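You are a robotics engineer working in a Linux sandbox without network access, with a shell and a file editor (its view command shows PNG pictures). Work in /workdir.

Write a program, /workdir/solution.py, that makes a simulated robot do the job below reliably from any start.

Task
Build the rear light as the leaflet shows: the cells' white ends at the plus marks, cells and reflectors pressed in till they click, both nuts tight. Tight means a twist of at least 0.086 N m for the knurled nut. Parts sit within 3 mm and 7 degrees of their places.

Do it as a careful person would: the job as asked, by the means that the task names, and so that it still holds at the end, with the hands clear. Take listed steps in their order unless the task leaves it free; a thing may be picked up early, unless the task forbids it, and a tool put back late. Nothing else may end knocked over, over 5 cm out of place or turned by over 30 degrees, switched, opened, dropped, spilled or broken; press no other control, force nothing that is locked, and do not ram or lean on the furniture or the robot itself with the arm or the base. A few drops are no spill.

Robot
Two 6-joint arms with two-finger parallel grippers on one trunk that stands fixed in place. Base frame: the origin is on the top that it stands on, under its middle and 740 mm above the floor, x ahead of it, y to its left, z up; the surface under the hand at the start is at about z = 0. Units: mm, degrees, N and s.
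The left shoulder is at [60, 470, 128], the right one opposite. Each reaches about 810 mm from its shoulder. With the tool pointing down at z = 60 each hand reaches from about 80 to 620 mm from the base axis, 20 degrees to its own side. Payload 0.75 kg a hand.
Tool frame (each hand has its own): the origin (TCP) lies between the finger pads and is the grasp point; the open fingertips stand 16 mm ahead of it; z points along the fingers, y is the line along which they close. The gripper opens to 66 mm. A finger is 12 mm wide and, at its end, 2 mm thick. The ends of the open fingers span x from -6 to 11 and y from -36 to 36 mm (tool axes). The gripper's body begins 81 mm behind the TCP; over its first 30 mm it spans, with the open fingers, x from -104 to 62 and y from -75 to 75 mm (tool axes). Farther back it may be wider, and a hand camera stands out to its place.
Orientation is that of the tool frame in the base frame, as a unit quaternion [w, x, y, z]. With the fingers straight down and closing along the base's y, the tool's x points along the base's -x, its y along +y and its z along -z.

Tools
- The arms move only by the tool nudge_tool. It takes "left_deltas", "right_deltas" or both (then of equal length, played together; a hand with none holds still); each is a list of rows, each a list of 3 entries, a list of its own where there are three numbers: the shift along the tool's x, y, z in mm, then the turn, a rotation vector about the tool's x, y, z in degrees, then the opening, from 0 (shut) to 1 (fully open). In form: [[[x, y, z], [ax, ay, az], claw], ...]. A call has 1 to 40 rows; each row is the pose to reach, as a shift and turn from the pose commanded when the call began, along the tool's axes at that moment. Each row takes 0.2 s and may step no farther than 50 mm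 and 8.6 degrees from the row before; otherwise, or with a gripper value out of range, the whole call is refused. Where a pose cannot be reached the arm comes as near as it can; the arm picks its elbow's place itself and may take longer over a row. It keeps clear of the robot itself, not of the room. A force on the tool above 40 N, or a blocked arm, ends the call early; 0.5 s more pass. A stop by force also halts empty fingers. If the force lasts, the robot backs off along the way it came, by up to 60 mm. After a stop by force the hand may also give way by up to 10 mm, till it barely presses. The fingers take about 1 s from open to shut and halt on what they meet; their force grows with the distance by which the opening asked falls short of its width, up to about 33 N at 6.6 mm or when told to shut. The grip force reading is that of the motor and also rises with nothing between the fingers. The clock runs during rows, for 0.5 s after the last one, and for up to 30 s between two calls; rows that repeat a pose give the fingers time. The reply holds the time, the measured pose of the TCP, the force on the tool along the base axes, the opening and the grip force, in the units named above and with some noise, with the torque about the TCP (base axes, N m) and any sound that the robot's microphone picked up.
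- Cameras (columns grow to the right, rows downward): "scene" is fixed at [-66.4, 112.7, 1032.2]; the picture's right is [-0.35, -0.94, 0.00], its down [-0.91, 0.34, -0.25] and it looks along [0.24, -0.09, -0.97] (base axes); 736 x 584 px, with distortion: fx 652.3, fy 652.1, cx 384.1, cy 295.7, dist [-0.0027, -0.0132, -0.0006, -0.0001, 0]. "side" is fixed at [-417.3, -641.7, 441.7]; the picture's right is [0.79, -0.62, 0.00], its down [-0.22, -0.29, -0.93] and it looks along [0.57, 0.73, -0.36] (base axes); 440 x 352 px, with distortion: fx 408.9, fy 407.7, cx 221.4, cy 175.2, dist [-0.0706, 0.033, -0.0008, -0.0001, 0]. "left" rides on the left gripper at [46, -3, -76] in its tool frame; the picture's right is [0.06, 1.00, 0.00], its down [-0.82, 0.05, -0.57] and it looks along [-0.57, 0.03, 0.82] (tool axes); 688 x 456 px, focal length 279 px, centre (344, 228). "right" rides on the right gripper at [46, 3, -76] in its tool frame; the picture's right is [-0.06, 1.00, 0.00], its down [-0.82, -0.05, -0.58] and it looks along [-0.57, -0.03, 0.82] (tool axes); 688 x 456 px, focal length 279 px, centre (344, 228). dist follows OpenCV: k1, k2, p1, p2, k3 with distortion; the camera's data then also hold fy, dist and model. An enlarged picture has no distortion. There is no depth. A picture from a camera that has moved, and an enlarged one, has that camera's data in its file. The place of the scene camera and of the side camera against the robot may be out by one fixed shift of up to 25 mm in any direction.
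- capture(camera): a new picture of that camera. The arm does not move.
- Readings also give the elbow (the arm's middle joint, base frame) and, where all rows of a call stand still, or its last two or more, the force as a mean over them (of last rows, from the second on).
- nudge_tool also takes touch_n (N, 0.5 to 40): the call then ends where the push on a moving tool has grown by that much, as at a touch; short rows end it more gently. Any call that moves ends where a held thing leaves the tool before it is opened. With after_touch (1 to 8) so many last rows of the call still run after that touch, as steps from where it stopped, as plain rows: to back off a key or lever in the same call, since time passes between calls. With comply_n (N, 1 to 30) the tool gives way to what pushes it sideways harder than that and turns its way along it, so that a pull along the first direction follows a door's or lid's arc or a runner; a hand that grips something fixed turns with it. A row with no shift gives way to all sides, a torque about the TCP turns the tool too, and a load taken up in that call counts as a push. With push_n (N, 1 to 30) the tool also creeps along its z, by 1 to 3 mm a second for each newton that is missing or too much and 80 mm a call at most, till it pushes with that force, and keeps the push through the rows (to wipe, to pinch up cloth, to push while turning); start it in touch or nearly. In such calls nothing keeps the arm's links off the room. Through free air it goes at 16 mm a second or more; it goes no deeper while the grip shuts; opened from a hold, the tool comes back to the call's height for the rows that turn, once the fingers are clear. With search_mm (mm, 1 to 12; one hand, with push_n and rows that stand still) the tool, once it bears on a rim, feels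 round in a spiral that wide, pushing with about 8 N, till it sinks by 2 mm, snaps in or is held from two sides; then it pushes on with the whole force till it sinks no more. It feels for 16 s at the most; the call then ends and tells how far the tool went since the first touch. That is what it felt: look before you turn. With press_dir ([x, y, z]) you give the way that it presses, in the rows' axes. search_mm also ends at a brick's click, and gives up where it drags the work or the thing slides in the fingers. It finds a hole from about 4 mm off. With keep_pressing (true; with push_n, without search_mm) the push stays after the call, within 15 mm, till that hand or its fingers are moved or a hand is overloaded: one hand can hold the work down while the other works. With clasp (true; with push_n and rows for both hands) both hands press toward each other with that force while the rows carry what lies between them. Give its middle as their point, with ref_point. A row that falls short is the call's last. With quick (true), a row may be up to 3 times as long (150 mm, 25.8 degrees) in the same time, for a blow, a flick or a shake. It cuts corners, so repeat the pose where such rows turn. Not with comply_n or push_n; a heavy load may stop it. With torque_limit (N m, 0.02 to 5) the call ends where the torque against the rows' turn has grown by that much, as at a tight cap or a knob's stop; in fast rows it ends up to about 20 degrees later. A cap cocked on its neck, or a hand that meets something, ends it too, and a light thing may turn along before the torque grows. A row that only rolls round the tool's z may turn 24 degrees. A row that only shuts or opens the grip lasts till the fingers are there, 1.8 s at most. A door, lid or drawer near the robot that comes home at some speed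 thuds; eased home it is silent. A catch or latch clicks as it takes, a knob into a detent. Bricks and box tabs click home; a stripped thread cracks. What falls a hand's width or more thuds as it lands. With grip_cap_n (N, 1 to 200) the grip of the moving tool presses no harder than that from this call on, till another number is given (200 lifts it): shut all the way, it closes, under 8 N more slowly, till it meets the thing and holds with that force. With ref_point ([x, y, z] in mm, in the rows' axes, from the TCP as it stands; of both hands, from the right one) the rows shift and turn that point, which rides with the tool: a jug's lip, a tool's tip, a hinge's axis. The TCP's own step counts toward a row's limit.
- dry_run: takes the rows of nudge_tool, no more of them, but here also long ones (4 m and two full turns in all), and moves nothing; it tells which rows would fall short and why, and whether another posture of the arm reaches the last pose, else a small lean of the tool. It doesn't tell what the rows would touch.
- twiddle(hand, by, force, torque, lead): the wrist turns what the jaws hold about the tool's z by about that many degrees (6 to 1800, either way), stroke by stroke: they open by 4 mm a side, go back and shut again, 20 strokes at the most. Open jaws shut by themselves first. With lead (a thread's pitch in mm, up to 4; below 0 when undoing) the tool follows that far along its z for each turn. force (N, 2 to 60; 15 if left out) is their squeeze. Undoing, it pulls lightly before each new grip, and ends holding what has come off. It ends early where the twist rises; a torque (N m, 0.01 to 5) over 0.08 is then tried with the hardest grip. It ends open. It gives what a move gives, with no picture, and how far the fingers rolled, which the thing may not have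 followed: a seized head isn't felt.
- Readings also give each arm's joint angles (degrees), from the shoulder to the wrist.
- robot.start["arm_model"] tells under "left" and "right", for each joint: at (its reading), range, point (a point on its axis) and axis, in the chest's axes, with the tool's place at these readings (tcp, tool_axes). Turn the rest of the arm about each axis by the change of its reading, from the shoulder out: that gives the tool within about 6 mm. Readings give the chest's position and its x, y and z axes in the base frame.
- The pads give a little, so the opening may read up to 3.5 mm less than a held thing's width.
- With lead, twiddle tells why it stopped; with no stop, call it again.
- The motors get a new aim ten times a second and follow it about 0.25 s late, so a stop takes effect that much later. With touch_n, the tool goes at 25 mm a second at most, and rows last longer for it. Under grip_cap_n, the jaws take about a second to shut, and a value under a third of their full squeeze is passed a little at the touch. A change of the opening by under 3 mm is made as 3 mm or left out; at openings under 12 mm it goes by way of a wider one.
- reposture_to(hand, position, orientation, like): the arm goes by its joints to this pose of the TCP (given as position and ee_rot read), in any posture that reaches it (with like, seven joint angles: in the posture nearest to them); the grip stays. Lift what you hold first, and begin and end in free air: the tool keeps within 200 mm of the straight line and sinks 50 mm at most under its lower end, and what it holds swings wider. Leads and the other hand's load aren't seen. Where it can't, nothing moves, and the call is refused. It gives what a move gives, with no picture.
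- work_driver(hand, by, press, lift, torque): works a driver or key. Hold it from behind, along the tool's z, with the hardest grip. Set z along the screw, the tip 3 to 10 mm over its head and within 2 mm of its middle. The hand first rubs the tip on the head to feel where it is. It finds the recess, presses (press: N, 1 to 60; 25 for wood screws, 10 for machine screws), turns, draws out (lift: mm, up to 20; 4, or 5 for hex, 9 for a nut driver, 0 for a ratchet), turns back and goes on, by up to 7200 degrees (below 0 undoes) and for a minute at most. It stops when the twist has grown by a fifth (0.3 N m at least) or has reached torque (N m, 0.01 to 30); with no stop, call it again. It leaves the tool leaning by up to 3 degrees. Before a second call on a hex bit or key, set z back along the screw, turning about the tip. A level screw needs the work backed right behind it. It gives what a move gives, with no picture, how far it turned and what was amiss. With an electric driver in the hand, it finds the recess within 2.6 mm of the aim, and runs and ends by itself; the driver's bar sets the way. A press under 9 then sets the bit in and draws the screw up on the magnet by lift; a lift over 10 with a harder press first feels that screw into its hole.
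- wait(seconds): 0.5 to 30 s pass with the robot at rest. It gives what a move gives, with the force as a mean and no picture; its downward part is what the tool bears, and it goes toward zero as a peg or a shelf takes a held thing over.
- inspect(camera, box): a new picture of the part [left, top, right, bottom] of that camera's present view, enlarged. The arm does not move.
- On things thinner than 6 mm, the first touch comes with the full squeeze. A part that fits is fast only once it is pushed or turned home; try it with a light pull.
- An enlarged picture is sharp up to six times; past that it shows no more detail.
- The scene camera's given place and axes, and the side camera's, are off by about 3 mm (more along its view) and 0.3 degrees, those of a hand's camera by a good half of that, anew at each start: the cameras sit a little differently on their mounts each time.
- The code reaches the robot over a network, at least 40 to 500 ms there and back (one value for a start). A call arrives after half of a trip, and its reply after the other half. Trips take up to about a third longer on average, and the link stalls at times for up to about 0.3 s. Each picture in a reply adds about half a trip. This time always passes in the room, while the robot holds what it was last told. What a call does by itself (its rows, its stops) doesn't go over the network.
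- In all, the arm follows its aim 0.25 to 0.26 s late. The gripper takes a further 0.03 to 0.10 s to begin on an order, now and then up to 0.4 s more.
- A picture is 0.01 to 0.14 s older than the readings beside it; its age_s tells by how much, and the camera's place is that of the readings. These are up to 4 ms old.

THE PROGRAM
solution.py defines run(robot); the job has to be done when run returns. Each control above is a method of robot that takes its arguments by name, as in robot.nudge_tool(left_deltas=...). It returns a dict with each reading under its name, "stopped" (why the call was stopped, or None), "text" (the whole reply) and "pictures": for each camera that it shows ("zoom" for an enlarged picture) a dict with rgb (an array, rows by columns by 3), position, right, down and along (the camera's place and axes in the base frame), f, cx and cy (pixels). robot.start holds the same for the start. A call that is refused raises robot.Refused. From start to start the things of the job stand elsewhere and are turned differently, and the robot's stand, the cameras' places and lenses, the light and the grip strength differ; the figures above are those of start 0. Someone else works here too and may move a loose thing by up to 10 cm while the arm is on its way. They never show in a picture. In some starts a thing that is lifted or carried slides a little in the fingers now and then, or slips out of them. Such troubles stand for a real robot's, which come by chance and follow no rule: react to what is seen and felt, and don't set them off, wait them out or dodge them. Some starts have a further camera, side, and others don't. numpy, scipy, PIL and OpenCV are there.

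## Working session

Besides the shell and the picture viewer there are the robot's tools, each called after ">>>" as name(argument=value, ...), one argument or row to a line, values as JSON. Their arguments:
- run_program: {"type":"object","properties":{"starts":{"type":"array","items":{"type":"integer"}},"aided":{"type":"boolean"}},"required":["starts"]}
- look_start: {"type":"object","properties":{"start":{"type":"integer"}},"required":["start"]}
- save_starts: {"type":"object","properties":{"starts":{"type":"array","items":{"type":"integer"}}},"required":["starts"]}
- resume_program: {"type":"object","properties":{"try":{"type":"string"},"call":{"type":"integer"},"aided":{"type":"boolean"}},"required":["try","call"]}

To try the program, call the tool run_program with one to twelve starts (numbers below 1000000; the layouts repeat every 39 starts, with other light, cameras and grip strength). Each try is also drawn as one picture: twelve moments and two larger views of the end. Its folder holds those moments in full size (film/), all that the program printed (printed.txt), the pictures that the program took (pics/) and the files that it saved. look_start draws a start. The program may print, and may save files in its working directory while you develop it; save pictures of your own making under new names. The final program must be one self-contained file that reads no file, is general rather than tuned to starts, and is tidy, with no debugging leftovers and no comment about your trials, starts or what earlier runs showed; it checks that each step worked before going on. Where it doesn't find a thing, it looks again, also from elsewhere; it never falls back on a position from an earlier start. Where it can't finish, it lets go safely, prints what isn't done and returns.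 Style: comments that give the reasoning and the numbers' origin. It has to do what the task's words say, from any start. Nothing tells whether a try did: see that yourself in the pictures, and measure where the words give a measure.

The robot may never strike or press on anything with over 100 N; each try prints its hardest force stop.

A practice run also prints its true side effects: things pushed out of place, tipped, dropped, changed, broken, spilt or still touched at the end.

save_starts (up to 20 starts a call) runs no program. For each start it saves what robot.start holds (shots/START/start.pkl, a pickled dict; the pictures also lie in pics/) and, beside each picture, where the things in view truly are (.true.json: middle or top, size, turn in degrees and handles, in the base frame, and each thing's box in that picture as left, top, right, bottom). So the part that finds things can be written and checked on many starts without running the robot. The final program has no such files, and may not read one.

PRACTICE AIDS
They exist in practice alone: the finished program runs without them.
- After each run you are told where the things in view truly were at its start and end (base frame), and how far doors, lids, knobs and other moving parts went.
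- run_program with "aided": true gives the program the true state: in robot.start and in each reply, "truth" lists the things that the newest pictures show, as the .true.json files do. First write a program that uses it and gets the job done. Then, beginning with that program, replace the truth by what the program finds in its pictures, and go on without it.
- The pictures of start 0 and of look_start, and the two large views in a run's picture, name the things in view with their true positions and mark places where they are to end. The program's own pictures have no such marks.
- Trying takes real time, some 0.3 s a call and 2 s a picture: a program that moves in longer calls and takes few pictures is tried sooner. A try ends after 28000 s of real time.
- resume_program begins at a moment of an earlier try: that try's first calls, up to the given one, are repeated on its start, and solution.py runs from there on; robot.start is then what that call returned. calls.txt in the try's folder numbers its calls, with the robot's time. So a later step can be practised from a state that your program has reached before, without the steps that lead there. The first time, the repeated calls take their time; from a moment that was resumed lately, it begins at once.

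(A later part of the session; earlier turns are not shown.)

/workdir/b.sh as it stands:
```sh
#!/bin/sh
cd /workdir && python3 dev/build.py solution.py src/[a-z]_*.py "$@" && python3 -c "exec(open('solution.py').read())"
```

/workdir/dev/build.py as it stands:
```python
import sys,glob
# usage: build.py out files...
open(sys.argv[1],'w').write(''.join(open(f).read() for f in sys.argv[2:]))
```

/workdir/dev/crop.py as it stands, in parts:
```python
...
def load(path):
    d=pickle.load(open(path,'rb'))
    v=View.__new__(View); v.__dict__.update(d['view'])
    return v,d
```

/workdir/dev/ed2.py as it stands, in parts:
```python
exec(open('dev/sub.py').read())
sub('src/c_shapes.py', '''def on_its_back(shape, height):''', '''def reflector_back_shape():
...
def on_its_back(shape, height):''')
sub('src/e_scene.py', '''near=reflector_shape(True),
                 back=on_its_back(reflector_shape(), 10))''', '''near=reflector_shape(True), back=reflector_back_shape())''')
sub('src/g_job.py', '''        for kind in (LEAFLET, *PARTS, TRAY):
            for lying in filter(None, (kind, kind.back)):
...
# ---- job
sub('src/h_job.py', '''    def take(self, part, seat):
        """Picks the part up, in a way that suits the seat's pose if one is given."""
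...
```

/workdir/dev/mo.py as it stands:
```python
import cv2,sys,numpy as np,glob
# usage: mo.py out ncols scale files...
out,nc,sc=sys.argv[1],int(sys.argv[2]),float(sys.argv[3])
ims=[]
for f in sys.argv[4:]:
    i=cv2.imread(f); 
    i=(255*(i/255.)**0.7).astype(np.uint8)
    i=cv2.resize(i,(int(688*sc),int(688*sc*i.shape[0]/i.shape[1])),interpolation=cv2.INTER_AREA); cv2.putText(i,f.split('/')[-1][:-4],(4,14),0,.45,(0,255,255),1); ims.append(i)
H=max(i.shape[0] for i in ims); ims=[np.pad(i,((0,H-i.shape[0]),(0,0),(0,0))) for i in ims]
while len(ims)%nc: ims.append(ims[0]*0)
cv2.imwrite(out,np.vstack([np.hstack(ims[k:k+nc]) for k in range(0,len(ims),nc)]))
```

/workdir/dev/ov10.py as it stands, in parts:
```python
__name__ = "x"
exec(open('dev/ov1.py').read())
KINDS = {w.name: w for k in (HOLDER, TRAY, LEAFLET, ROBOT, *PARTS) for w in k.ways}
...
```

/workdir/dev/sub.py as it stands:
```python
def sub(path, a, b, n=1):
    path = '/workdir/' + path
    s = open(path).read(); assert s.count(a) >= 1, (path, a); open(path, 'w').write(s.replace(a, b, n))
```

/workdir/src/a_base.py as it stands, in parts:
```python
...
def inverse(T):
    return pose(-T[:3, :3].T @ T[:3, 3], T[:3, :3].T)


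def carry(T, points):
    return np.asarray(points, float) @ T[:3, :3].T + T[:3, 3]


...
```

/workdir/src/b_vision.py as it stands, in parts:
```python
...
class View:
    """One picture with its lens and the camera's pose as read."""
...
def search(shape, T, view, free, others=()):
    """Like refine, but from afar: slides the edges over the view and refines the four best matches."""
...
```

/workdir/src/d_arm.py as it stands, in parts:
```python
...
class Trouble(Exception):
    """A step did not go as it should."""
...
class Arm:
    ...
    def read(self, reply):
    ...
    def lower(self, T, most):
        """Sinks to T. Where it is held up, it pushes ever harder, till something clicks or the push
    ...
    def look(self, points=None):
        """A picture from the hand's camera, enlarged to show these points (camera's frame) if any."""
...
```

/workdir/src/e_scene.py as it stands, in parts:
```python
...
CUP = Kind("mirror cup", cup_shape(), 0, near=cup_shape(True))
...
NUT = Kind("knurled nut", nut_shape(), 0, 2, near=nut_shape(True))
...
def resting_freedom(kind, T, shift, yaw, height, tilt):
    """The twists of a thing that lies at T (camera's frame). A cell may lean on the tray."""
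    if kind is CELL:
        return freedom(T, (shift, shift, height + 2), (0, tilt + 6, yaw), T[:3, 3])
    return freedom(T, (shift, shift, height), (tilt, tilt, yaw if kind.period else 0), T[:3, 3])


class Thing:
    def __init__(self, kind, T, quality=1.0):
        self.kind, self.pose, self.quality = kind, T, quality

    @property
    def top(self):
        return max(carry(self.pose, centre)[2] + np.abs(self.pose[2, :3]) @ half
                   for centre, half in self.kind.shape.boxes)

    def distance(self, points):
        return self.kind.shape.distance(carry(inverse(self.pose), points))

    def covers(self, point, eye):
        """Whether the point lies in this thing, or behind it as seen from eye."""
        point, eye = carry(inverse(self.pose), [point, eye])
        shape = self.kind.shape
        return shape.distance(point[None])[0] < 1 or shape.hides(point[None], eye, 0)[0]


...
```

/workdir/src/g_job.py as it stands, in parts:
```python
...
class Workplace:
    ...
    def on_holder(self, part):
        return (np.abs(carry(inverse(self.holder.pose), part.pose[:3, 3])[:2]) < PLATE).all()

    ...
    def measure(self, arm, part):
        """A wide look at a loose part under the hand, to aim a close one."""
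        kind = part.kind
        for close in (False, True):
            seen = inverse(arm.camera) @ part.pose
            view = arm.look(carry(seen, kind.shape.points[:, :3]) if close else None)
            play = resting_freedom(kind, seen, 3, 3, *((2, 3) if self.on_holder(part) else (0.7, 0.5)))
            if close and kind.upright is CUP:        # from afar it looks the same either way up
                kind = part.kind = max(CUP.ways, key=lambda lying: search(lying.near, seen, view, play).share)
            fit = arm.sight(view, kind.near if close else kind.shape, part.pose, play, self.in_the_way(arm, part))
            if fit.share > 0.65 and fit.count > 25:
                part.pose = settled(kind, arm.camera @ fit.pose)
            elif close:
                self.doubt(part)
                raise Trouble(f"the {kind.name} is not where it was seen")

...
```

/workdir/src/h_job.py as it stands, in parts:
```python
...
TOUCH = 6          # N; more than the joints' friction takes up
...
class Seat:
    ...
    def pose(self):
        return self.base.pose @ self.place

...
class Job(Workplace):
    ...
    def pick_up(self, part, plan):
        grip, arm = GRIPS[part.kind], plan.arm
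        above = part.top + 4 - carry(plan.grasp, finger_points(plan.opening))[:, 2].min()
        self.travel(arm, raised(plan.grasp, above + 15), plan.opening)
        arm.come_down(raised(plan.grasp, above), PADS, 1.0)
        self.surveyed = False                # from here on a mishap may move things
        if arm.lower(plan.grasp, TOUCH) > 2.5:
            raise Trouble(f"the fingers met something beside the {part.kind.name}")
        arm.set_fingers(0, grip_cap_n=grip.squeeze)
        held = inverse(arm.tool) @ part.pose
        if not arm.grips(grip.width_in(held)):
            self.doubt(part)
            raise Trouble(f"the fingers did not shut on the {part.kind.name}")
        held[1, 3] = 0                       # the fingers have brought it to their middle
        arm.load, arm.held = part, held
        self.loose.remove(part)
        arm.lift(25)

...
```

```bash
cd /workdir && sed -n '546,560p;582,590p' runs/060_start129/printed.txt | cut -c1-140; R=runs/060_start129; python3 dev/mo.py dev/a.png 4 0.5 runs/060_start124/fit085.jpg runs/060_start124/fit091.jpg $R/fit118.jpg $R/fit120.jpg $R/fit126.jpg $R/fit128.jpg $R/fit134.jpg $R/fit138.jpg
```

```text
   held right [ 1.07  0.06 18.57] lean 0 open 42.9
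== put_in right reflector[315. -15.] | call 1121 t 1809.8 real 1908
   [115] check_hand reflector share 1.00 n 60 strain 0.2 moved [-0.05 -0.01  0.06 -0.19 -0.13 -0.03]
   [116] sight_holder holder share 1.00 n 23 strain 0.6 moved [ 0.03 -0.14  0.18 -0.    0.    0.  ]
   come_down True calls 8 miss [0.14 0.69 0.06]
   [117] check_hand reflector share 0.92 n 55 strain 0.3 moved [-0.09  0.02  0.21 -0.45 -0.19 -0.09]
   [118] check_cover cover share 0.87 n 71 strain 0.6 moved [ 0.23  0.23  0.13 -0.02  0.01 -0.01]
      lower d 6.0 push 0: part [ 0.23 34.51 58.29] tilt [ 0.   -0.48] yaw 179.8 F [ 0.8  2.6 11.4] open 42.9
      lower d 3.0 push 0: part [ 0.22 34.48 58.28] tilt [-0.01 -0.5 ] yaw 179.8 F [ 1.71  2.41 11.36] open 42.9
      lower d 0.0 push 3: part [ 0.19 34.48 58.05] tilt [-0.25 -0.46] yaw 179.9 F [ 0.7 -0.4  9. ] open 42.9
      lower d 0.0 push 6: part [ 0.19 34.48 57.96] tilt [-0.24 -0.45] yaw 179.9 F [ 0.9  0.2 12.4] open 42.9
== make_fast reflector[315. -14.] | call 1143 t 1840.0 real 1954
== inspect_seat reflector[315. -14.] | call 1143 t 1840.0 real 1954
   [119] sight_holder holder share 0.94 n 46 strain 0.4 moved [-0.13  0.1   0.05 -0.02 -0.02 -0.  ]
   [120] check_place reflector share 1.00 n 88 strain 3.2 moved [-1.4   2.86  0.5   0.75 -0.35 -0.34]
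   [125] measure reflector share 0.67 n 67 strain 0.6 moved [-0.35 -0.38  0.72  1.12  0.27 -0.61]
   [126] measure reflector share 0.94 n 83 strain 0.5 moved [ 0.17  0.19 -0.3  -1.31 -0.55  0.53]
== pick_up reflector[316. -12.] | call 1185 t 1887.7 real 2005
   come_down True calls 3 miss [0.39 0.31 0.4 ]
      lower d 6.0 push 0: tips [ 1.45 38.87 68.33] tilt [0.03 0.8 ] yaw 89.6 F [0.4 1.5 4.8] open 53.8
      lower d 5.8 push 0: tips [ 1.67 38.99 64.22] tilt [0.02 0.78] yaw 89.6 F [-0.5  1.9  4.4] open 53.8
      lower d 1.7 push 0: tips [ 1.66 38.89 63.93] tilt [0.04 0.82] yaw 89.6 F [0.31 1.43 4.2 ] open 53.8
      lower d 0.0 push 3: tips [ 0.82 37.21 57.75] tilt [0.16 1.05] yaw 89.6 F [0.9 1.2 2.8] open 53.8
trouble: the fingers did not shut on the reflector
```

View /workdir/dev/a.png

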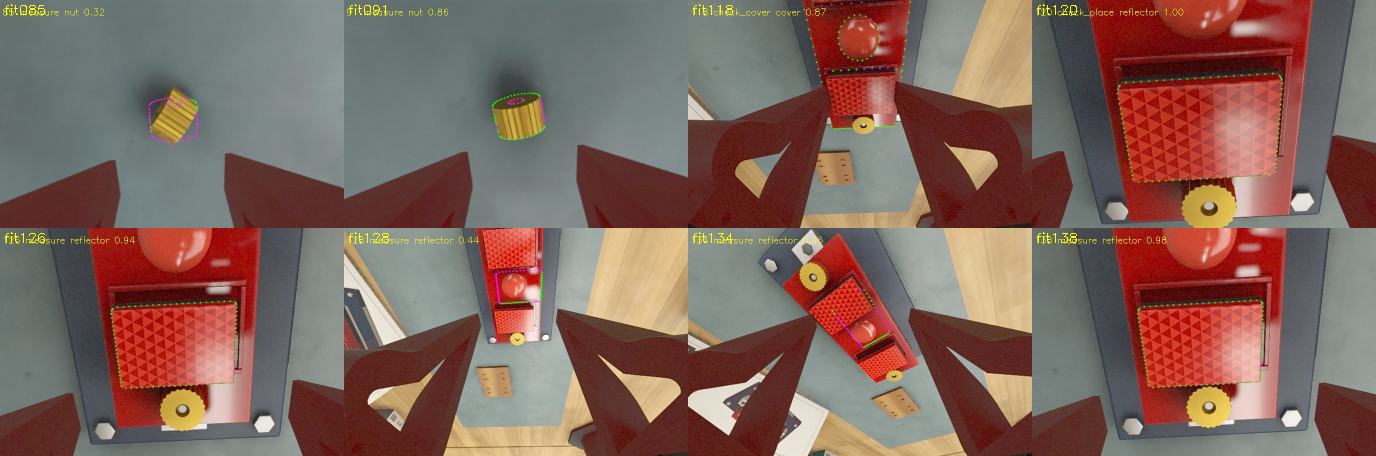

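```bash
cd /workdir && python3 - <<'E'
exec(open('dev/sub.py').read())
sub('src/g_job.py', '''        kind = part.kind
        for close in (False, True):
            seen = inverse(arm.camera) @ part.pose
            view = arm.look(carry(seen, kind.shape.points[:, :3]) if close else None)
            play = resting_freedom(kind, seen, 3, 3, *((2, 3) if self.on_holder(part) else (0.7, 0.5)))
            if close and kind.upright is CUP:        # from afar it looks the same either way up
                kind = part.kind = max(CUP.ways, key=lambda lying: search(lying.near, seen, view, play).share)
            fit''', '''        kind, unrest = part.kind, (2, 3) if self.on_holder(part) else (0.7, 0.5)
        for close in (False, True):
            seen = inverse(arm.camera) @ part.pose
            view = arm.look(carry(seen, kind.shape.points[:, :3]) if close else None)
            if close and kind.upright in (CUP, NUT):
                kind, turned = likeliest_way(kind.upright, seen, view, *unrest)
                part.kind, part.pose, seen = kind, part.pose @ turned, seen @ turned
            play = resting_freedom(kind, seen, 3, 3, *unrest)
            fit''')
sub('src/e_scene.py', '''class Thing:
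''', '''def likeliest_way(kind, T, view, height, tilt):
    """How a small part at T (camera's frame) lies, which is hard to tell from afar: its kind, and a turn of T."""
    options = []
    for lying in kind.ways:
        for turned in (pose(yaw=yaw) for yaw in lying.yaws):
            fit = search(lying.near, T @ turned, view, resting_freedom(lying, T @ turned, 3, 4, height, tilt))
            options.append((fit.share, lying, turned))
    return max(options, key=lambda option: option[0])[1:]


class Thing:
''')
sub('src/h_job.py', '''        if arm.lower(plan.grasp, TOUCH) > 2.5:
            raise Trouble(f"the fingers met something beside the {part.kind.name}")
''', '''        if abs(arm.lower(plan.grasp, TOUCH)) > 2.5:      # held up by something, or let down by a slipping joint
            raise Trouble(f"the fingers did not come level with the {part.kind.name}")
''')
E
./b.sh && cat > dev/ov11.py <<'E'
__name__ = "x"
exec(open('dev/ov1.py').read())
import re, time
rows = []
for pr in sorted(glob.glob("runs/0[456]*/printed.txt")):
    L = re.findall(r"\[(\d+)\] measure nut share ([0-9.]+)", open(pr).read())
    for (n0, _), (n, sh) in zip(L, L[1:]):
        f = pr.replace("printed.txt", f"fit{int(n):03d}.pkl")
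        if int(n) != int(n0) + 1 or not glob.glob(f): continue
        p = pickle.load(open(f, "rb"))
        if p["f"] < 400: continue
        im = cv2.imdecode(p["png"], -1)
        v = View(dict(rgb=im[..., :3].copy(), f=p["f"], cx=p["centre"][0], cy=p["centre"][1], position=p["cam"][:3, 3], right=p["cam"][:3, 0], down=p["cam"][:3, 1], along=p["cam"][:3, 2])); v.clear = im[..., 3].copy()
        T = p["prior"]; t0 = time.time()
        up = search(NUT.near, T, v, resting_freedom(NUT, T, 3, 4, .7, .5)).share
        side = max(search(NUT.fallen.near, T @ pose(yaw=y), v, resting_freedom(NUT.fallen, T @ pose(yaw=y), 3, 4, .7, .5)).share for y in NUT.fallen.yaws)
        rows.append((up, side, f[5:-4], time.time() - t0))
U = [r for r in rows if r[0] > r[1]]; S = [r for r in rows if r[0] <= r[1]]
print(len(U), "upright: least", min(r[0] for r in U), "most side", max(r[1] for r in U), "least margin", min(r[0] - r[1] for r in U), "time", np.mean([r[3] for r in rows]))
for r in S: print("side %.2f %.2f %s" % r[:3])
E
time python3 dev/ov11.py
```

```text
54 upright: least 0.8979591836734694 most side 0.5394736842105263 least margin 0.4448341836734694 time 0.4920733359552199
side 0.64 0.87 060_start124/fit068
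side 0.45 0.94 060_start124/fit085
side 0.47 0.95 060_start124/fit087
side 0.59 0.87 060_start124/fit091
side 0.69 0.92 060_start127/fit078
side 0.55 0.94 060_start127/fit095
side 0.68 0.96 060_start129/fit066
side 0.71 0.97 060_start129/fit068
real	0m31.796s
user	1m1.981s
sys	0m0.607s
```

```bash
cd /workdir && ./b.sh && awk 'length>120' solution.py | head; grep -n -i -E "DBG|pickle|open\(|truth|savez|imwrite" solution.py; wc -l solution.py; python3 -m py_compile solution.py && cp solution.py dev/solution_v13.py && rm -rf src_old13 && cp -r src src_old13; diff dev/solution_v12.py solution.py
```

```text
2023 solution.py
7,8c7,8
< comes free, what is in doubt is looked for anew, and the step is tried again; a flat part that has
< slipped from the fingers onto its back is first rolled over.
---
> comes free, what is in doubt is looked for anew, and the step is tried again; a part that has
> slipped from the fingers and lies overturned is first rolled back.
594a595,606
> def nut_side_shape():
>     """Tipped onto its side, the nut has its axis along x."""
>     shape = Shape(rough=0.45)
>     shape.flanks((-5, 0, 9), (5, 0, 9), 9.0, YELLOW, 12)
>     for s in (1, -1):
>         shape.ring((5.5 * s, 0, 9), 8.8, s * EX, OUTLINE, YELLOW, count=40)
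>         shape.ring((5.5 * s, 0, 9), 2.85, s * EX, MARK, LIGHT, count=12, hole=True)
>     for a in (20, 45, 70):
>         shape.solid((0, 0), 5.2, 8.5 * math.cos(a * DEG), 9 - 8.5 * math.sin(a * DEG), 9 + 8.5 * math.sin(a * DEG))
>     return shape
> 
> 
1043c1055
<     def __init__(self, name, shape, period, count=1, rest=0.0, near=None, back=None):
---
>     def __init__(self, name, shape, period, count=1, rest=0.0, near=None):
1045,1049c1057
<         self.upright, self.back, self.ways = self, None, [self]
<         if back:                                                 # a flat part that falls may land on its back
<             self.back = Kind("overturned " + name, back, period, count)
<             self.back.upright = self
<             self.ways.append(self.back)
---
>         self.upright, self.fallen, self.ways, self.roll = self, None, [self], 0
1056a1065,1070
>     def may_fall(self, shape, period, roll):
>         """A part that slips from the fingers may land rolled over by so many degrees, and then shows this shape."""
>         self.fallen = Kind("overturned " + self.name, shape, period, self.count)
>         self.fallen.upright, self.fallen.roll = self, roll
>         self.ways.append(self.fallen)
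> 
1061,1062c1075,1076
< BOARD = Kind("diode board", board_shape(), 360, back=board_back_shape())
< CUP = Kind("mirror cup", cup_shape(), 0, near=cup_shape(True), back=cup_back_shape())
---
> BOARD = Kind("diode board", board_shape(), 360)
> CUP = Kind("mirror cup", cup_shape(), 0, near=cup_shape(True))
1066c1080
< REFLECTOR = Kind("reflector", reflector_shape(), 180, 2, near=reflector_shape(True), back=reflector_back_shape())
---
> REFLECTOR = Kind("reflector", reflector_shape(), 180, 2, near=reflector_shape(True))
1067a1082,1085
> BOARD.may_fall(board_back_shape(), 360, 180)
> CUP.may_fall(cup_back_shape(), 0, 180)
> NUT.may_fall(nut_side_shape(), 180, 90)
> REFLECTOR.may_fall(reflector_back_shape(), 180, 180)
1119a1138,1147
> def likeliest_way(kind, T, view, height, tilt):
>     """How a small part at T (camera's frame) lies, which is hard to tell from afar: its kind, and a turn of T."""
>     options = []
>     for lying in kind.ways:
>         for turned in (pose(yaw=yaw) for yaw in lying.yaws):
>             fit = search(lying.near, T @ turned, view, resting_freedom(lying, T @ turned, 3, 4, height, tilt))
>             options.append((fit.share, lying, turned))
>     return max(options, key=lambda option: option[0])[1:]
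> 
> 
1208,1210c1236,1239
<     BOARD.back: Grip(EX, 46, 6, 20, (0,), (0, 2.5), crosswise=34),
<     CUP.back: Grip(None, 24, 1.8, 12, (0,), (0, 3)),
<     REFLECTOR.back: Grip(EX, 44, 1.5, 33, (0, 4, -4), (0, 2.5), crosswise=29),
---
>     BOARD.fallen: Grip(EX, 46, 6, 20, (0,), (0, 2.5), crosswise=34),
>     CUP.fallen: Grip(None, 24, 1.8, 12, (0,), (0, 3)),
>     NUT.fallen: Grip(EY, 18, 3, 15, (0,), (0, 2)),
>     REFLECTOR.fallen: Grip(EX, 44, 1.5, 33, (0, 4, -4), (0, 2.5), crosswise=29),
1469c1498
<         for kind in (LEAFLET, *PARTS, TRAY, *(kind.back for kind in PARTS if kind.back)):
---
>         for kind in (LEAFLET, *PARTS, TRAY, *(kind.fallen for kind in PARTS if kind.fallen)):
1549c1578
<         kind = part.kind
---
>         kind, unrest = part.kind, (2, 3) if self.on_holder(part) else (0.7, 0.5)
1553,1555c1582,1585
<             play = resting_freedom(kind, seen, 3, 3, *((2, 3) if self.on_holder(part) else (0.7, 0.5)))
<             if close and kind.upright is CUP:        # from afar it looks the same either way up
<                 kind = part.kind = max(CUP.ways, key=lambda lying: search(lying.near, seen, view, play).share)
---
>             if close and kind.upright in (CUP, NUT):
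>                 kind, turned = likeliest_way(kind.upright, seen, view, *unrest)
>                 part.kind, part.pose, seen = kind, part.pose @ turned, seen @ turned
>             play = resting_freedom(kind, seen, 3, 3, *unrest)
1661,1662c1691,1692
<         if arm.lower(plan.grasp, TOUCH) > 2.5:
<             raise Trouble(f"the fingers met something beside the {part.kind.name}")
---
>         if abs(arm.lower(plan.grasp, TOUCH)) > 2.5:      # held up by something, or let down by a slipping joint
>             raise Trouble(f"the fingers did not come level with the {part.kind.name}")
1718,1719c1748,1749
<         """Rolls the held part from its back onto its edge and from there onto its foot. For each quarter turn
<         the hand takes it leaning one way and sets it down leaning the other; the last degrees it tips by itself."""
---
>         """Rolls the held part back onto its foot, a quarter turn at a time. For each, the hand takes it leaning
>         one way and sets it down leaning the other; the last degrees it tips by itself."""
1725c1755
<             if roll == 180:
---
>             if roll >= part.kind.roll:
1737c1767
<             if arm and arm.load and arm.load.kind is kind.back:
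---
>             if arm and arm.load and arm.load.kind is kind.fallen:
```

>>> run_program(
  starts=[136,137,138,139,140,141,142,143,144,145,146,147],
)

```text
start 136: the program ran to its end; ended at 1204 s after 681 calls; force stops 1, the hardest at 58 N; side effects: none; picture: runs/061_start136/film.png
truly, at the start (base frame, mm): diode board middle [111.0, 219.0, 7.0], turned 93.0 degrees; mirror cup middle [328.0, -20.0, 5.0], turned -47.0 degrees; light cover middle [342.0, -173.0, 11.0], turned -101.0 degrees; battery cell middle [474.0, 134.0, 7.0], turned -135.0 degrees; prism reflector middle [66.0, -255.0, 5.0], turned 56.0 degrees; knurled nut middle [256.0, -225.0, 6.0], turned -96.0 degrees; battery cell middle [341.0, 137.0, 13.0], turned -99.0 degrees; prism reflector middle [353.0, -351.0, 5.0], turned -26.0 degrees; knurled nut middle [45.0, -148.0, 6.0], turned -115.0 degrees; rear light leaflet middle [540.0, -125.0, 133.0], turned -87.0 degrees
truly, at the end (base frame, mm): diode board middle [260.0, -41.0, 37.0], turned -90.0 degrees; mirror cup middle [261.0, -40.0, 44.0], turned -44.0 degrees; light cover middle [259.0, -41.0, 49.0], turned -90.0 degrees; battery cell middle [260.0, -78.0, 40.0], turned -89.0 degrees; prism reflector middle [260.0, -8.0, 62.0], turned 90.0 degrees; knurled nut middle [260.0, 21.0, 63.0], turned -78.0 degrees; battery cell middle [259.0, -2.0, 39.0], turned -90.0 degrees; prism reflector middle [259.0, -73.0, 62.0], turned 90.0 degrees; knurled nut middle [260.0, -101.0, 63.0], turned -97.0 degrees
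trouble: stopped in row 1 (right hand): the force on the tool passed its limit at 58 N (the readings are from after the stop); the commanded pose is now the measured one

start 137: the program ran to its end; ended at 1203 s after 696 calls; force stops 0; side effects: none; picture: runs/061_start137/film.png
truly, at the start (base frame, mm): diode board middle [222.0, -23.0, 7.0], turned -169.0 degrees; mirror cup middle [379.0, 68.0, 5.0], turned 122.0 degrees; light cover middle [383.0, -181.0, 11.0], turned 22.0 degrees; battery cell middle [253.0, 247.0, 7.0], turned 48.0 degrees; prism reflector middle [225.0, -188.0, 5.0], turned 101.0 degrees; knurled nut middle [83.0, 13.0, 6.0], turned 13.0 degrees; battery cell middle [434.0, 161.0, 7.0], turned -59.0 degrees; prism reflector middle [242.0, -315.0, 5.0], turned -109.0 degrees; knurled nut middle [141.0, -210.0, 6.0], turned 64.0 degrees; rear light leaflet middle [626.0, -108.0, 133.0], turned -97.0 degrees
truly, at the end (base frame, mm): diode board middle [311.0, 10.0, 37.0], turned -90.0 degrees; mirror cup middle [311.0, 10.0, 44.0], turned 122.0 degrees; light cover middle [309.0, 11.0, 49.0], turned 90.0 degrees; battery cell middle [310.0, 48.0, 40.0], turned -90.0 degrees; prism reflector middle [309.0, -22.0, 62.0], turned 90.0 degrees; knurled nut middle [310.0, 71.0, 63.0], turned -164.0 degrees; battery cell middle [310.0, -28.0, 39.0], turned -90.0 degrees; prism reflector middle [310.0, 43.0, 62.0], turned 89.0 degrees; knurled nut middle [310.0, -51.0, 63.0], turned 36.0 degrees

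start 138: the program ran to its end; ended at 1273 s after 799 calls; force stops 0; side effects: none; picture: runs/061_start138/film.png
truly, at the start (base frame, mm): diode board middle [394.0, 149.0, 7.0], turned 112.0 degrees; mirror cup middle [221.0, 131.0, 5.0], turned 158.0 degrees; light cover middle [377.0, -215.0, 11.0], turned 104.0 degrees; battery cell middle [176.0, 232.0, 7.0], turned 73.0 degrees; prism reflector middle [47.0, -286.0, 5.0], turned 57.0 degrees; knurled nut middle [200.0, -40.0, 6.0], turned 23.0 degrees; battery cell middle [324.0, 179.0, 11.0], turned 116.0 degrees; prism reflector middle [346.0, -406.0, 5.0], turned 102.0 degrees; knurled nut middle [140.0, -99.0, 6.0], turned -155.0 degrees; rear light leaflet middle [614.0, -112.0, 133.0], turned -94.0 degrees
truly, at the end (base frame, mm): diode board middle [310.0, 11.0, 37.0], turned -90.0 degrees; mirror cup middle [310.0, 11.0, 44.0], turned 156.0 degrees; light cover middle [310.0, 11.0, 49.0], turned -90.0 degrees; battery cell middle [310.0, 48.0, 39.0], turned -90.0 degrees; prism reflector middle [310.0, 43.0, 62.0], turned 90.0 degrees; knurled nut middle [310.0, -51.0, 63.0], turned 22.0 degrees; battery cell middle [310.0, -28.0, 39.0], turned -90.0 degrees; prism reflector middle [310.0, -22.0, 62.0], turned -90.0 degrees; knurled nut middle [310.0, 71.0, 63.0], turned 59.0 degrees
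trouble: the fingers did not shut on the mirror cup

start 139: the program ran to its end; ended at 1510 s after 900 calls; force stops 0; side effects: none; picture: runs/061_start139/film.png
truly, at the start (base frame, mm): diode board middle [332.0, -15.0, 7.0], turned 46.0 degrees; mirror cup middle [50.0, 131.0, 5.0], turned 1.0 degrees; light cover middle [315.0, -219.0, 11.0], turned -94.0 degrees; battery cell middle [306.0, 114.0, 7.0], turned -152.0 degrees; prism reflector middle [25.0, -241.0, 5.0], turned -10.0 degrees; knurled nut middle [144.0, -93.0, 6.0], turned -124.0 degrees; battery cell middle [345.0, 182.0, 7.0], turned 146.0 degrees; prism reflector middle [160.0, -343.0, 5.0], turned -173.0 degrees; knurled nut middle [94.0, -177.0, 6.0], turned 166.0 degrees; carrier clip box middle [610.0, 500.0, 55.0], turned -88.0 degrees; lens wipe box middle [610.0, 375.0, 38.0], turned -94.0 degrees; rear light leaflet middle [537.0, -20.0, 133.0], turned -86.0 degrees
truly, at the end (base frame, mm): diode board middle [210.0, 11.0, 37.0], turned -91.0 degrees; mirror cup middle [211.0, 11.0, 44.0], turned 1.0 degrees; light cover middle [210.0, 10.0, 49.0], turned -90.0 degrees; battery cell middle [209.0, 48.0, 39.0], turned -90.0 degrees; prism reflector middle [210.0, -23.0, 62.0], turned 90.0 degrees; knurled nut middle [210.0, 71.0, 63.0], turned 87.0 degrees; battery cell middle [209.0, -28.0, 39.0], turned -90.0 degrees; prism reflector middle [210.0, 42.0, 62.0], turned 90.0 degrees; knurled nut middle [210.0, -51.0, 63.0], turned 125.0 degrees; rusty sprocket middle [300.0, 920.0, 6.0], turned -80.0 degrees; scrap tray middle [165.0, 900.0, 15.0], turned -90.0 degrees; carrier clip box middle [610.0, 500.0, 55.0], turned -88.0 degrees
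trouble: the cell does not lie in its place

start 140: the program ran to its end; ended at 1319 s after 755 calls; force stops 0; side effects: none; picture: runs/061_start140/film.png
truly, at the start (base frame, mm): diode board middle [413.0, 96.0, 7.0], turned 40.0 degrees; mirror cup middle [345.0, 168.0, 5.0], turned -170.0 degrees; light cover middle [353.0, -218.0, 11.0], turned 45.0 degrees; battery cell middle [571.0, 191.0, 7.0], turned -89.0 degrees; prism reflector middle [51.0, -224.0, 5.0], turned 43.0 degrees; knurled nut middle [268.0, -114.0, 6.0], turned 104.0 degrees; battery cell middle [466.0, 193.0, 7.0], turned 83.0 degrees; prism reflector middle [156.0, -321.0, 5.0], turned -65.0 degrees; knurled nut middle [183.0, -135.0, 6.0], turned 6.0 degrees; rear light leaflet middle [632.0, -78.0, 133.0], turned -95.0 degrees
truly, at the end (base frame, mm): diode board middle [310.0, 10.0, 37.0], turned -90.0 degrees; light cover middle [310.0, 11.0, 49.0], turned 90.0 degrees; battery cell middle [310.0, 48.0, 39.0], turned -90.0 degrees; prism reflector middle [310.0, -22.0, 62.0], turned 90.0 degrees; knurled nut middle [310.0, -51.0, 63.0], turned 46.0 degrees; battery cell middle [310.0, -28.0, 39.0], turned -90.0 degrees; prism reflector middle [310.0, 43.0, 62.0], turned 90.0 degrees; knurled nut middle [310.0, 71.0, 63.0], turned -18.0 degrees; scrap tray middle [265.0, 900.0, 15.0], turned -90.0 degrees; rusty sprocket middle [400.0, 920.0, 6.0], turned -80.0 degrees

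start 141: the program ran to its end; ended at 1477 s after 1008 calls; force stops 0; side effects: none; picture: runs/061_start141/film.png
truly, at the start (base frame, mm): diode board middle [247.0, -88.0, 7.0], turned 165.0 degrees; mirror cup middle [266.0, 411.0, 5.0], turned 145.0 degrees; light cover middle [393.0, -203.0, 11.0], turned 69.0 degrees; battery cell middle [134.0, 213.0, 7.0], turned -101.0 degrees; prism reflector middle [216.0, -171.0, 5.0], turned 176.0 degrees; knurled nut middle [128.0, -68.0, 6.0], turned -72.0 degrees; battery cell middle [176.0, 143.0, 7.0], turned -100.0 degrees; prism reflector middle [195.0, -263.0, 5.0], turned 3.0 degrees; knurled nut middle [128.0, -145.0, 6.0], turned -35.0 degrees; rear light leaflet middle [527.0, 139.0, 133.0], turned -85.0 degrees
truly, at the end (base frame, mm): diode board middle [261.0, 60.0, 37.0], turned -90.0 degrees; light cover middle [261.0, 60.0, 49.0], turned 90.0 degrees; battery cell middle [261.0, 98.0, 39.0], turned -90.0 degrees; prism reflector middle [260.0, 27.0, 62.0], turned -90.0 degrees; knurled nut middle [260.0, 121.0, 63.0], turned -86.0 degrees; battery cell middle [261.0, 22.0, 39.0], turned -90.0 degrees; prism reflector middle [261.0, 92.0, 62.0], turned 90.0 degrees; knurled nut middle [260.0, -1.0, 63.0], turned -76.0 degrees; carrier clip box middle [660.0, 550.0, 55.0], turned -88.0 degrees; scrap tray middle [215.0, 950.0, 15.0], turned -90.0 degrees

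start 142: the program ran to its end; ended at 1734 s after 1326 calls; force stops 0; side effects: none; picture: runs/061_start142/film.png
truly, at the start (base frame, mm): diode board middle [327.0, 299.0, 7.0], turned 78.0 degrees; mirror cup middle [96.0, 195.0, 5.0], turned 136.0 degrees; light cover middle [351.0, -148.0, 11.0], turned 53.0 degrees; battery cell middle [432.0, 236.0, 7.0], turned -174.0 degrees; prism reflector middle [115.0, -223.0, 5.0], turned -119.0 degrees; knurled nut middle [170.0, -67.0, 6.0], turned -75.0 degrees; battery cell middle [244.0, 162.0, 7.0], turned -53.0 degrees; prism reflector middle [158.0, -342.0, 5.0], turned -19.0 degrees; knurled nut middle [275.0, -309.0, 6.0], turned 8.0 degrees; rear light leaflet middle [572.0, -95.0, 133.0], turned -80.0 degrees; lens wipe box middle [660.0, 325.0, 38.0], turned -94.0 degrees
truly, at the end (base frame, mm): diode board middle [259.0, -40.0, 37.0], turned -90.0 degrees; mirror cup middle [259.0, -39.0, 44.0], turned 138.0 degrees; light cover middle [260.0, -39.0, 49.0], turned 90.0 degrees; battery cell middle [260.0, -2.0, 40.0], turned -90.0 degrees; prism reflector middle [261.0, -72.0, 62.0], turned -90.0 degrees; knurled nut middle [260.0, 21.0, 63.0], turned -77.0 degrees; battery cell middle [260.0, -78.0, 39.0], turned -90.0 degrees; prism reflector middle [260.0, -7.0, 62.0], turned -90.0 degrees; knurled nut middle [260.0, -101.0, 63.0], turned -1.0 degrees; scrap tray middle [215.0, 850.0, 15.0], turned -90.0 degrees; rusty sprocket middle [350.0, 870.0, 6.0], turned -80.0 degrees
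trouble: the fingers did not shut on the knurled nut

start 143: the program ran to its end; ended at 1111 s after 531 calls; force stops 0; side effects: none; picture: runs/061_start143/film.png
truly, at the start (base frame, mm): diode board middle [198.0, 196.0, 7.0], turned -90.0 degrees; mirror cup middle [382.0, 297.0, 5.0], turned -21.0 degrees; light cover middle [377.0, -330.0, 11.0], turned 67.0 degrees; battery cell middle [262.0, 231.0, 7.0], turned -166.0 degrees; prism reflector middle [37.0, -194.0, 5.0], turned -62.0 degrees; knurled nut middle [294.0, -132.0, 6.0], turned -44.0 degrees; battery cell middle [231.0, 123.0, 7.0], turned 89.0 degrees; prism reflector middle [212.0, -353.0, 5.0], turned -24.0 degrees; knurled nut middle [190.0, -156.0, 6.0], turned 8.0 degrees; rear light leaflet middle [558.0, 83.0, 133.0], turned -82.0 degrees
truly, at the end (base frame, mm): diode board middle [310.0, 10.0, 37.0], turned -92.0 degrees; mirror cup middle [310.0, 10.0, 44.0], turned -84.0 degrees; light cover middle [311.0, 11.0, 49.0], turned 90.0 degrees; battery cell middle [311.0, 48.0, 39.0], turned -90.0 degrees; prism reflector middle [37.0, -194.0, 5.0], turned -62.0 degrees; knurled nut middle [310.0, -51.0, 63.0], turned -33.0 degrees; battery cell middle [311.0, -28.0, 39.0], turned -90.0 degrees; prism reflector middle [212.0, -353.0, 5.0], turned -24.0 degrees; knurled nut middle [204.0, -88.0, 9.0], turned -1.0 degrees; scrap tray middle [265.0, 900.0, 15.0], turned -90.0 degrees; rusty sprocket middle [400.0, 920.0, 6.0], turned -80.0 degrees
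trouble: stopped in row 5 (right hand): the held thing left the tool; the commanded pose is now the measured one
trouble: there is no room to turn a part over
trouble: there is no room to turn a part over
trouble: there is no room to turn a part over
trouble: there is no room to turn a part over
trouble: there is no room to turn a part over
trouble: there is no room to turn a part over
trouble: there is no room to turn a part over
trouble: there is no room to turn a part over
trouble: there is no room to turn a part over
trouble: there is no room to turn a part over
trouble: there is no room to turn a part over
not done: knurled nut (1 of 2 fitted)
not done: reflector (0 of 2 fitted)

start 144: the program ran to its end; ended at 1154 s after 735 calls; force stops 0; side effects: none; picture: runs/061_start144/film.png
truly, at the start (base frame, mm): diode board middle [182.0, 291.0, 7.0], turned 146.0 degrees; mirror cup middle [54.0, 122.0, 5.0], turned 135.0 degrees; light cover middle [366.0, -57.0, 11.0], turned -132.0 degrees; battery cell middle [425.0, 312.0, 7.0], turned 108.0 degrees; prism reflector middle [111.0, -311.0, 5.0], turned -18.0 degrees; knurled nut middle [221.0, -125.0, 6.0], turned 5.0 degrees; battery cell middle [411.0, 280.0, 7.0], turned 50.0 degrees; prism reflector middle [41.0, -330.0, 5.0], turned -116.0 degrees; knurled nut middle [202.0, -63.0, 6.0], turned -147.0 degrees; rear light leaflet middle [573.0, -65.0, 133.0], turned -83.0 degrees
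truly, at the end (base frame, mm): diode board middle [260.0, 60.0, 37.0], turned -90.0 degrees; mirror cup middle [260.0, 60.0, 44.0], turned 134.0 degrees; light cover middle [260.0, 60.0, 49.0], turned -90.0 degrees; battery cell middle [261.0, 22.0, 39.0], turned -90.0 degrees; prism reflector middle [261.0, 27.0, 62.0], turned 90.0 degrees; knurled nut middle [260.0, -1.0, 63.0], turned -25.0 degrees; battery cell middle [261.0, 98.0, 39.0], turned -83.0 degrees; prism reflector middle [260.0, 92.0, 62.0], turned 90.0 degrees; knurled nut middle [260.0, 121.0, 63.0], turned 22.0 degrees; scrap tray middle [215.0, 950.0, 15.0], turned -90.0 degrees; rusty sprocket middle [350.0, 970.0, 6.0], turned -80.0 degrees; carrier clip box middle [660.0, 550.0, 55.0], turned -88.0 degrees

start 145: the program ran to its end; ended at 1293 s after 777 calls; force stops 0; side effects: none; picture: runs/061_start145/film.png
truly, at the start (base frame, mm): diode board middle [146.0, 294.0, 7.0], turned 66.0 degrees; mirror cup middle [114.0, 154.0, 5.0], turned -79.0 degrees; light cover middle [206.0, -254.0, 11.0], turned 103.0 degrees; battery cell middle [407.0, 275.0, 7.0], turned 37.0 degrees; prism reflector middle [145.0, -65.0, 5.0], turned 81.0 degrees; knurled nut middle [86.0, 40.0, 6.0], turned -117.0 degrees; battery cell middle [291.0, 190.0, 7.0], turned 0.0 degrees; prism reflector middle [113.0, -216.0, 5.0], turned 22.0 degrees; knurled nut middle [62.0, -124.0, 6.0], turned -66.0 degrees; rear light leaflet middle [482.0, -45.0, 133.0], turned -102.0 degrees
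truly, at the end (base frame, mm): mirror cup middle [210.0, 59.0, 44.0], turned -79.0 degrees; light cover middle [210.0, 59.0, 49.0], turned -90.0 degrees; battery cell middle [210.0, 22.0, 39.0], turned -90.0 degrees; prism reflector middle [210.0, 92.0, 62.0], turned 90.0 degrees; knurled nut middle [210.0, 121.0, 63.0], turned 121.0 degrees; prism reflector middle [210.0, 27.0, 62.0], turned 90.0 degrees; knurled nut middle [210.0, -1.0, 63.0], turned -125.0 degrees; carrier clip box middle [610.0, 550.0, 55.0], turned -88.0 degrees; rusty sprocket middle [300.0, 970.0, 6.0], turned -80.0 degrees; scrap tray middle [165.0, 950.0, 15.0], turned -90.0 degrees; lens wipe box middle [610.0, 425.0, 38.0], turned -94.0 degrees

start 146: the program ran to its end; ended at 1253 s after 1171 calls; force stops 0; side effects: none; picture: runs/061_start146/film.png
truly, at the start (base frame, mm): diode board middle [122.0, 79.0, 7.0], turned 151.0 degrees; mirror cup middle [337.0, 59.0, 5.0], turned 173.0 degrees; light cover middle [363.0, -202.0, 11.0], turned -93.0 degrees; battery cell middle [246.0, 292.0, 7.0], turned 83.0 degrees; prism reflector middle [294.0, -357.0, 5.0], turned 29.0 degrees; knurled nut middle [143.0, -61.0, 6.0], turned -79.0 degrees; battery cell middle [392.0, 97.0, 7.0], turned -96.0 degrees; prism reflector middle [223.0, -461.0, 5.0], turned 92.0 degrees; knurled nut middle [266.0, -272.0, 6.0], turned 37.0 degrees; carrier clip box middle [660.0, 450.0, 55.0], turned -88.0 degrees; lens wipe box middle [660.0, 325.0, 38.0], turned -94.0 degrees
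truly, at the end (base frame, mm): diode board middle [259.0, -40.0, 37.0], turned -90.0 degrees; mirror cup middle [259.0, -40.0, 44.0], turned 174.0 degrees; light cover middle [260.0, -41.0, 49.0], turned -89.0 degrees; battery cell middle [261.0, -78.0, 40.0], turned -90.0 degrees; prism reflector middle [260.0, -8.0, 62.0], turned 91.0 degrees; knurled nut middle [260.0, -101.0, 63.0], turned -76.0 degrees; battery cell middle [260.0, -2.0, 40.0], turned -90.0 degrees; prism reflector middle [260.0, -73.0, 62.0], turned 91.0 degrees; knurled nut middle [260.0, 21.0, 63.0], turned 51.0 degrees

start 147: the program ran to its end; ended at 1442 s after 881 calls; force stops 0; side effects: none; picture: runs/061_start147/film.png
truly, at the start (base frame, mm): diode board middle [302.0, 326.0, 7.0], turned 123.0 degrees; mirror cup middle [129.0, 175.0, 5.0], turned -3.0 degrees; light cover middle [267.0, -221.0, 11.0], turned 69.0 degrees; battery cell middle [184.0, 165.0, 7.0], turned 144.0 degrees; prism reflector middle [106.0, -235.0, 5.0], turned -64.0 degrees; knurled nut middle [79.0, -175.0, 6.0], turned -25.0 degrees; battery cell middle [301.0, 172.0, 12.0], turned 160.0 degrees; prism reflector middle [23.0, -321.0, 5.0], turned -26.0 degrees; knurled nut middle [122.0, -122.0, 6.0], turned -129.0 degrees; rear light leaflet middle [504.0, 88.0, 133.0], turned -79.0 degrees; lens wipe box middle [610.0, 375.0, 38.0], turned -94.0 degrees
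truly, at the end (base frame, mm): diode board middle [210.0, 10.0, 37.0], turned -90.0 degrees; mirror cup middle [210.0, 10.0, 44.0], turned -4.0 degrees; light cover middle [210.0, 11.0, 49.0], turned 90.0 degrees; battery cell middle [210.0, 48.0, 39.0], turned -90.0 degrees; prism reflector middle [210.0, -22.0, 62.0], turned -90.0 degrees; knurled nut middle [210.0, 71.0, 63.0], turned -23.0 degrees; battery cell middle [210.0, -28.0, 39.0], turned -90.0 degrees; prism reflector middle [211.0, 43.0, 62.0], turned -89.0 degrees; knurled nut middle [210.0, -51.0, 63.0], turned -115.0 degrees; carrier clip box middle [610.0, 500.0, 55.0], turned -88.0 degrees
trouble: the reflector sits badly in the fingers
```

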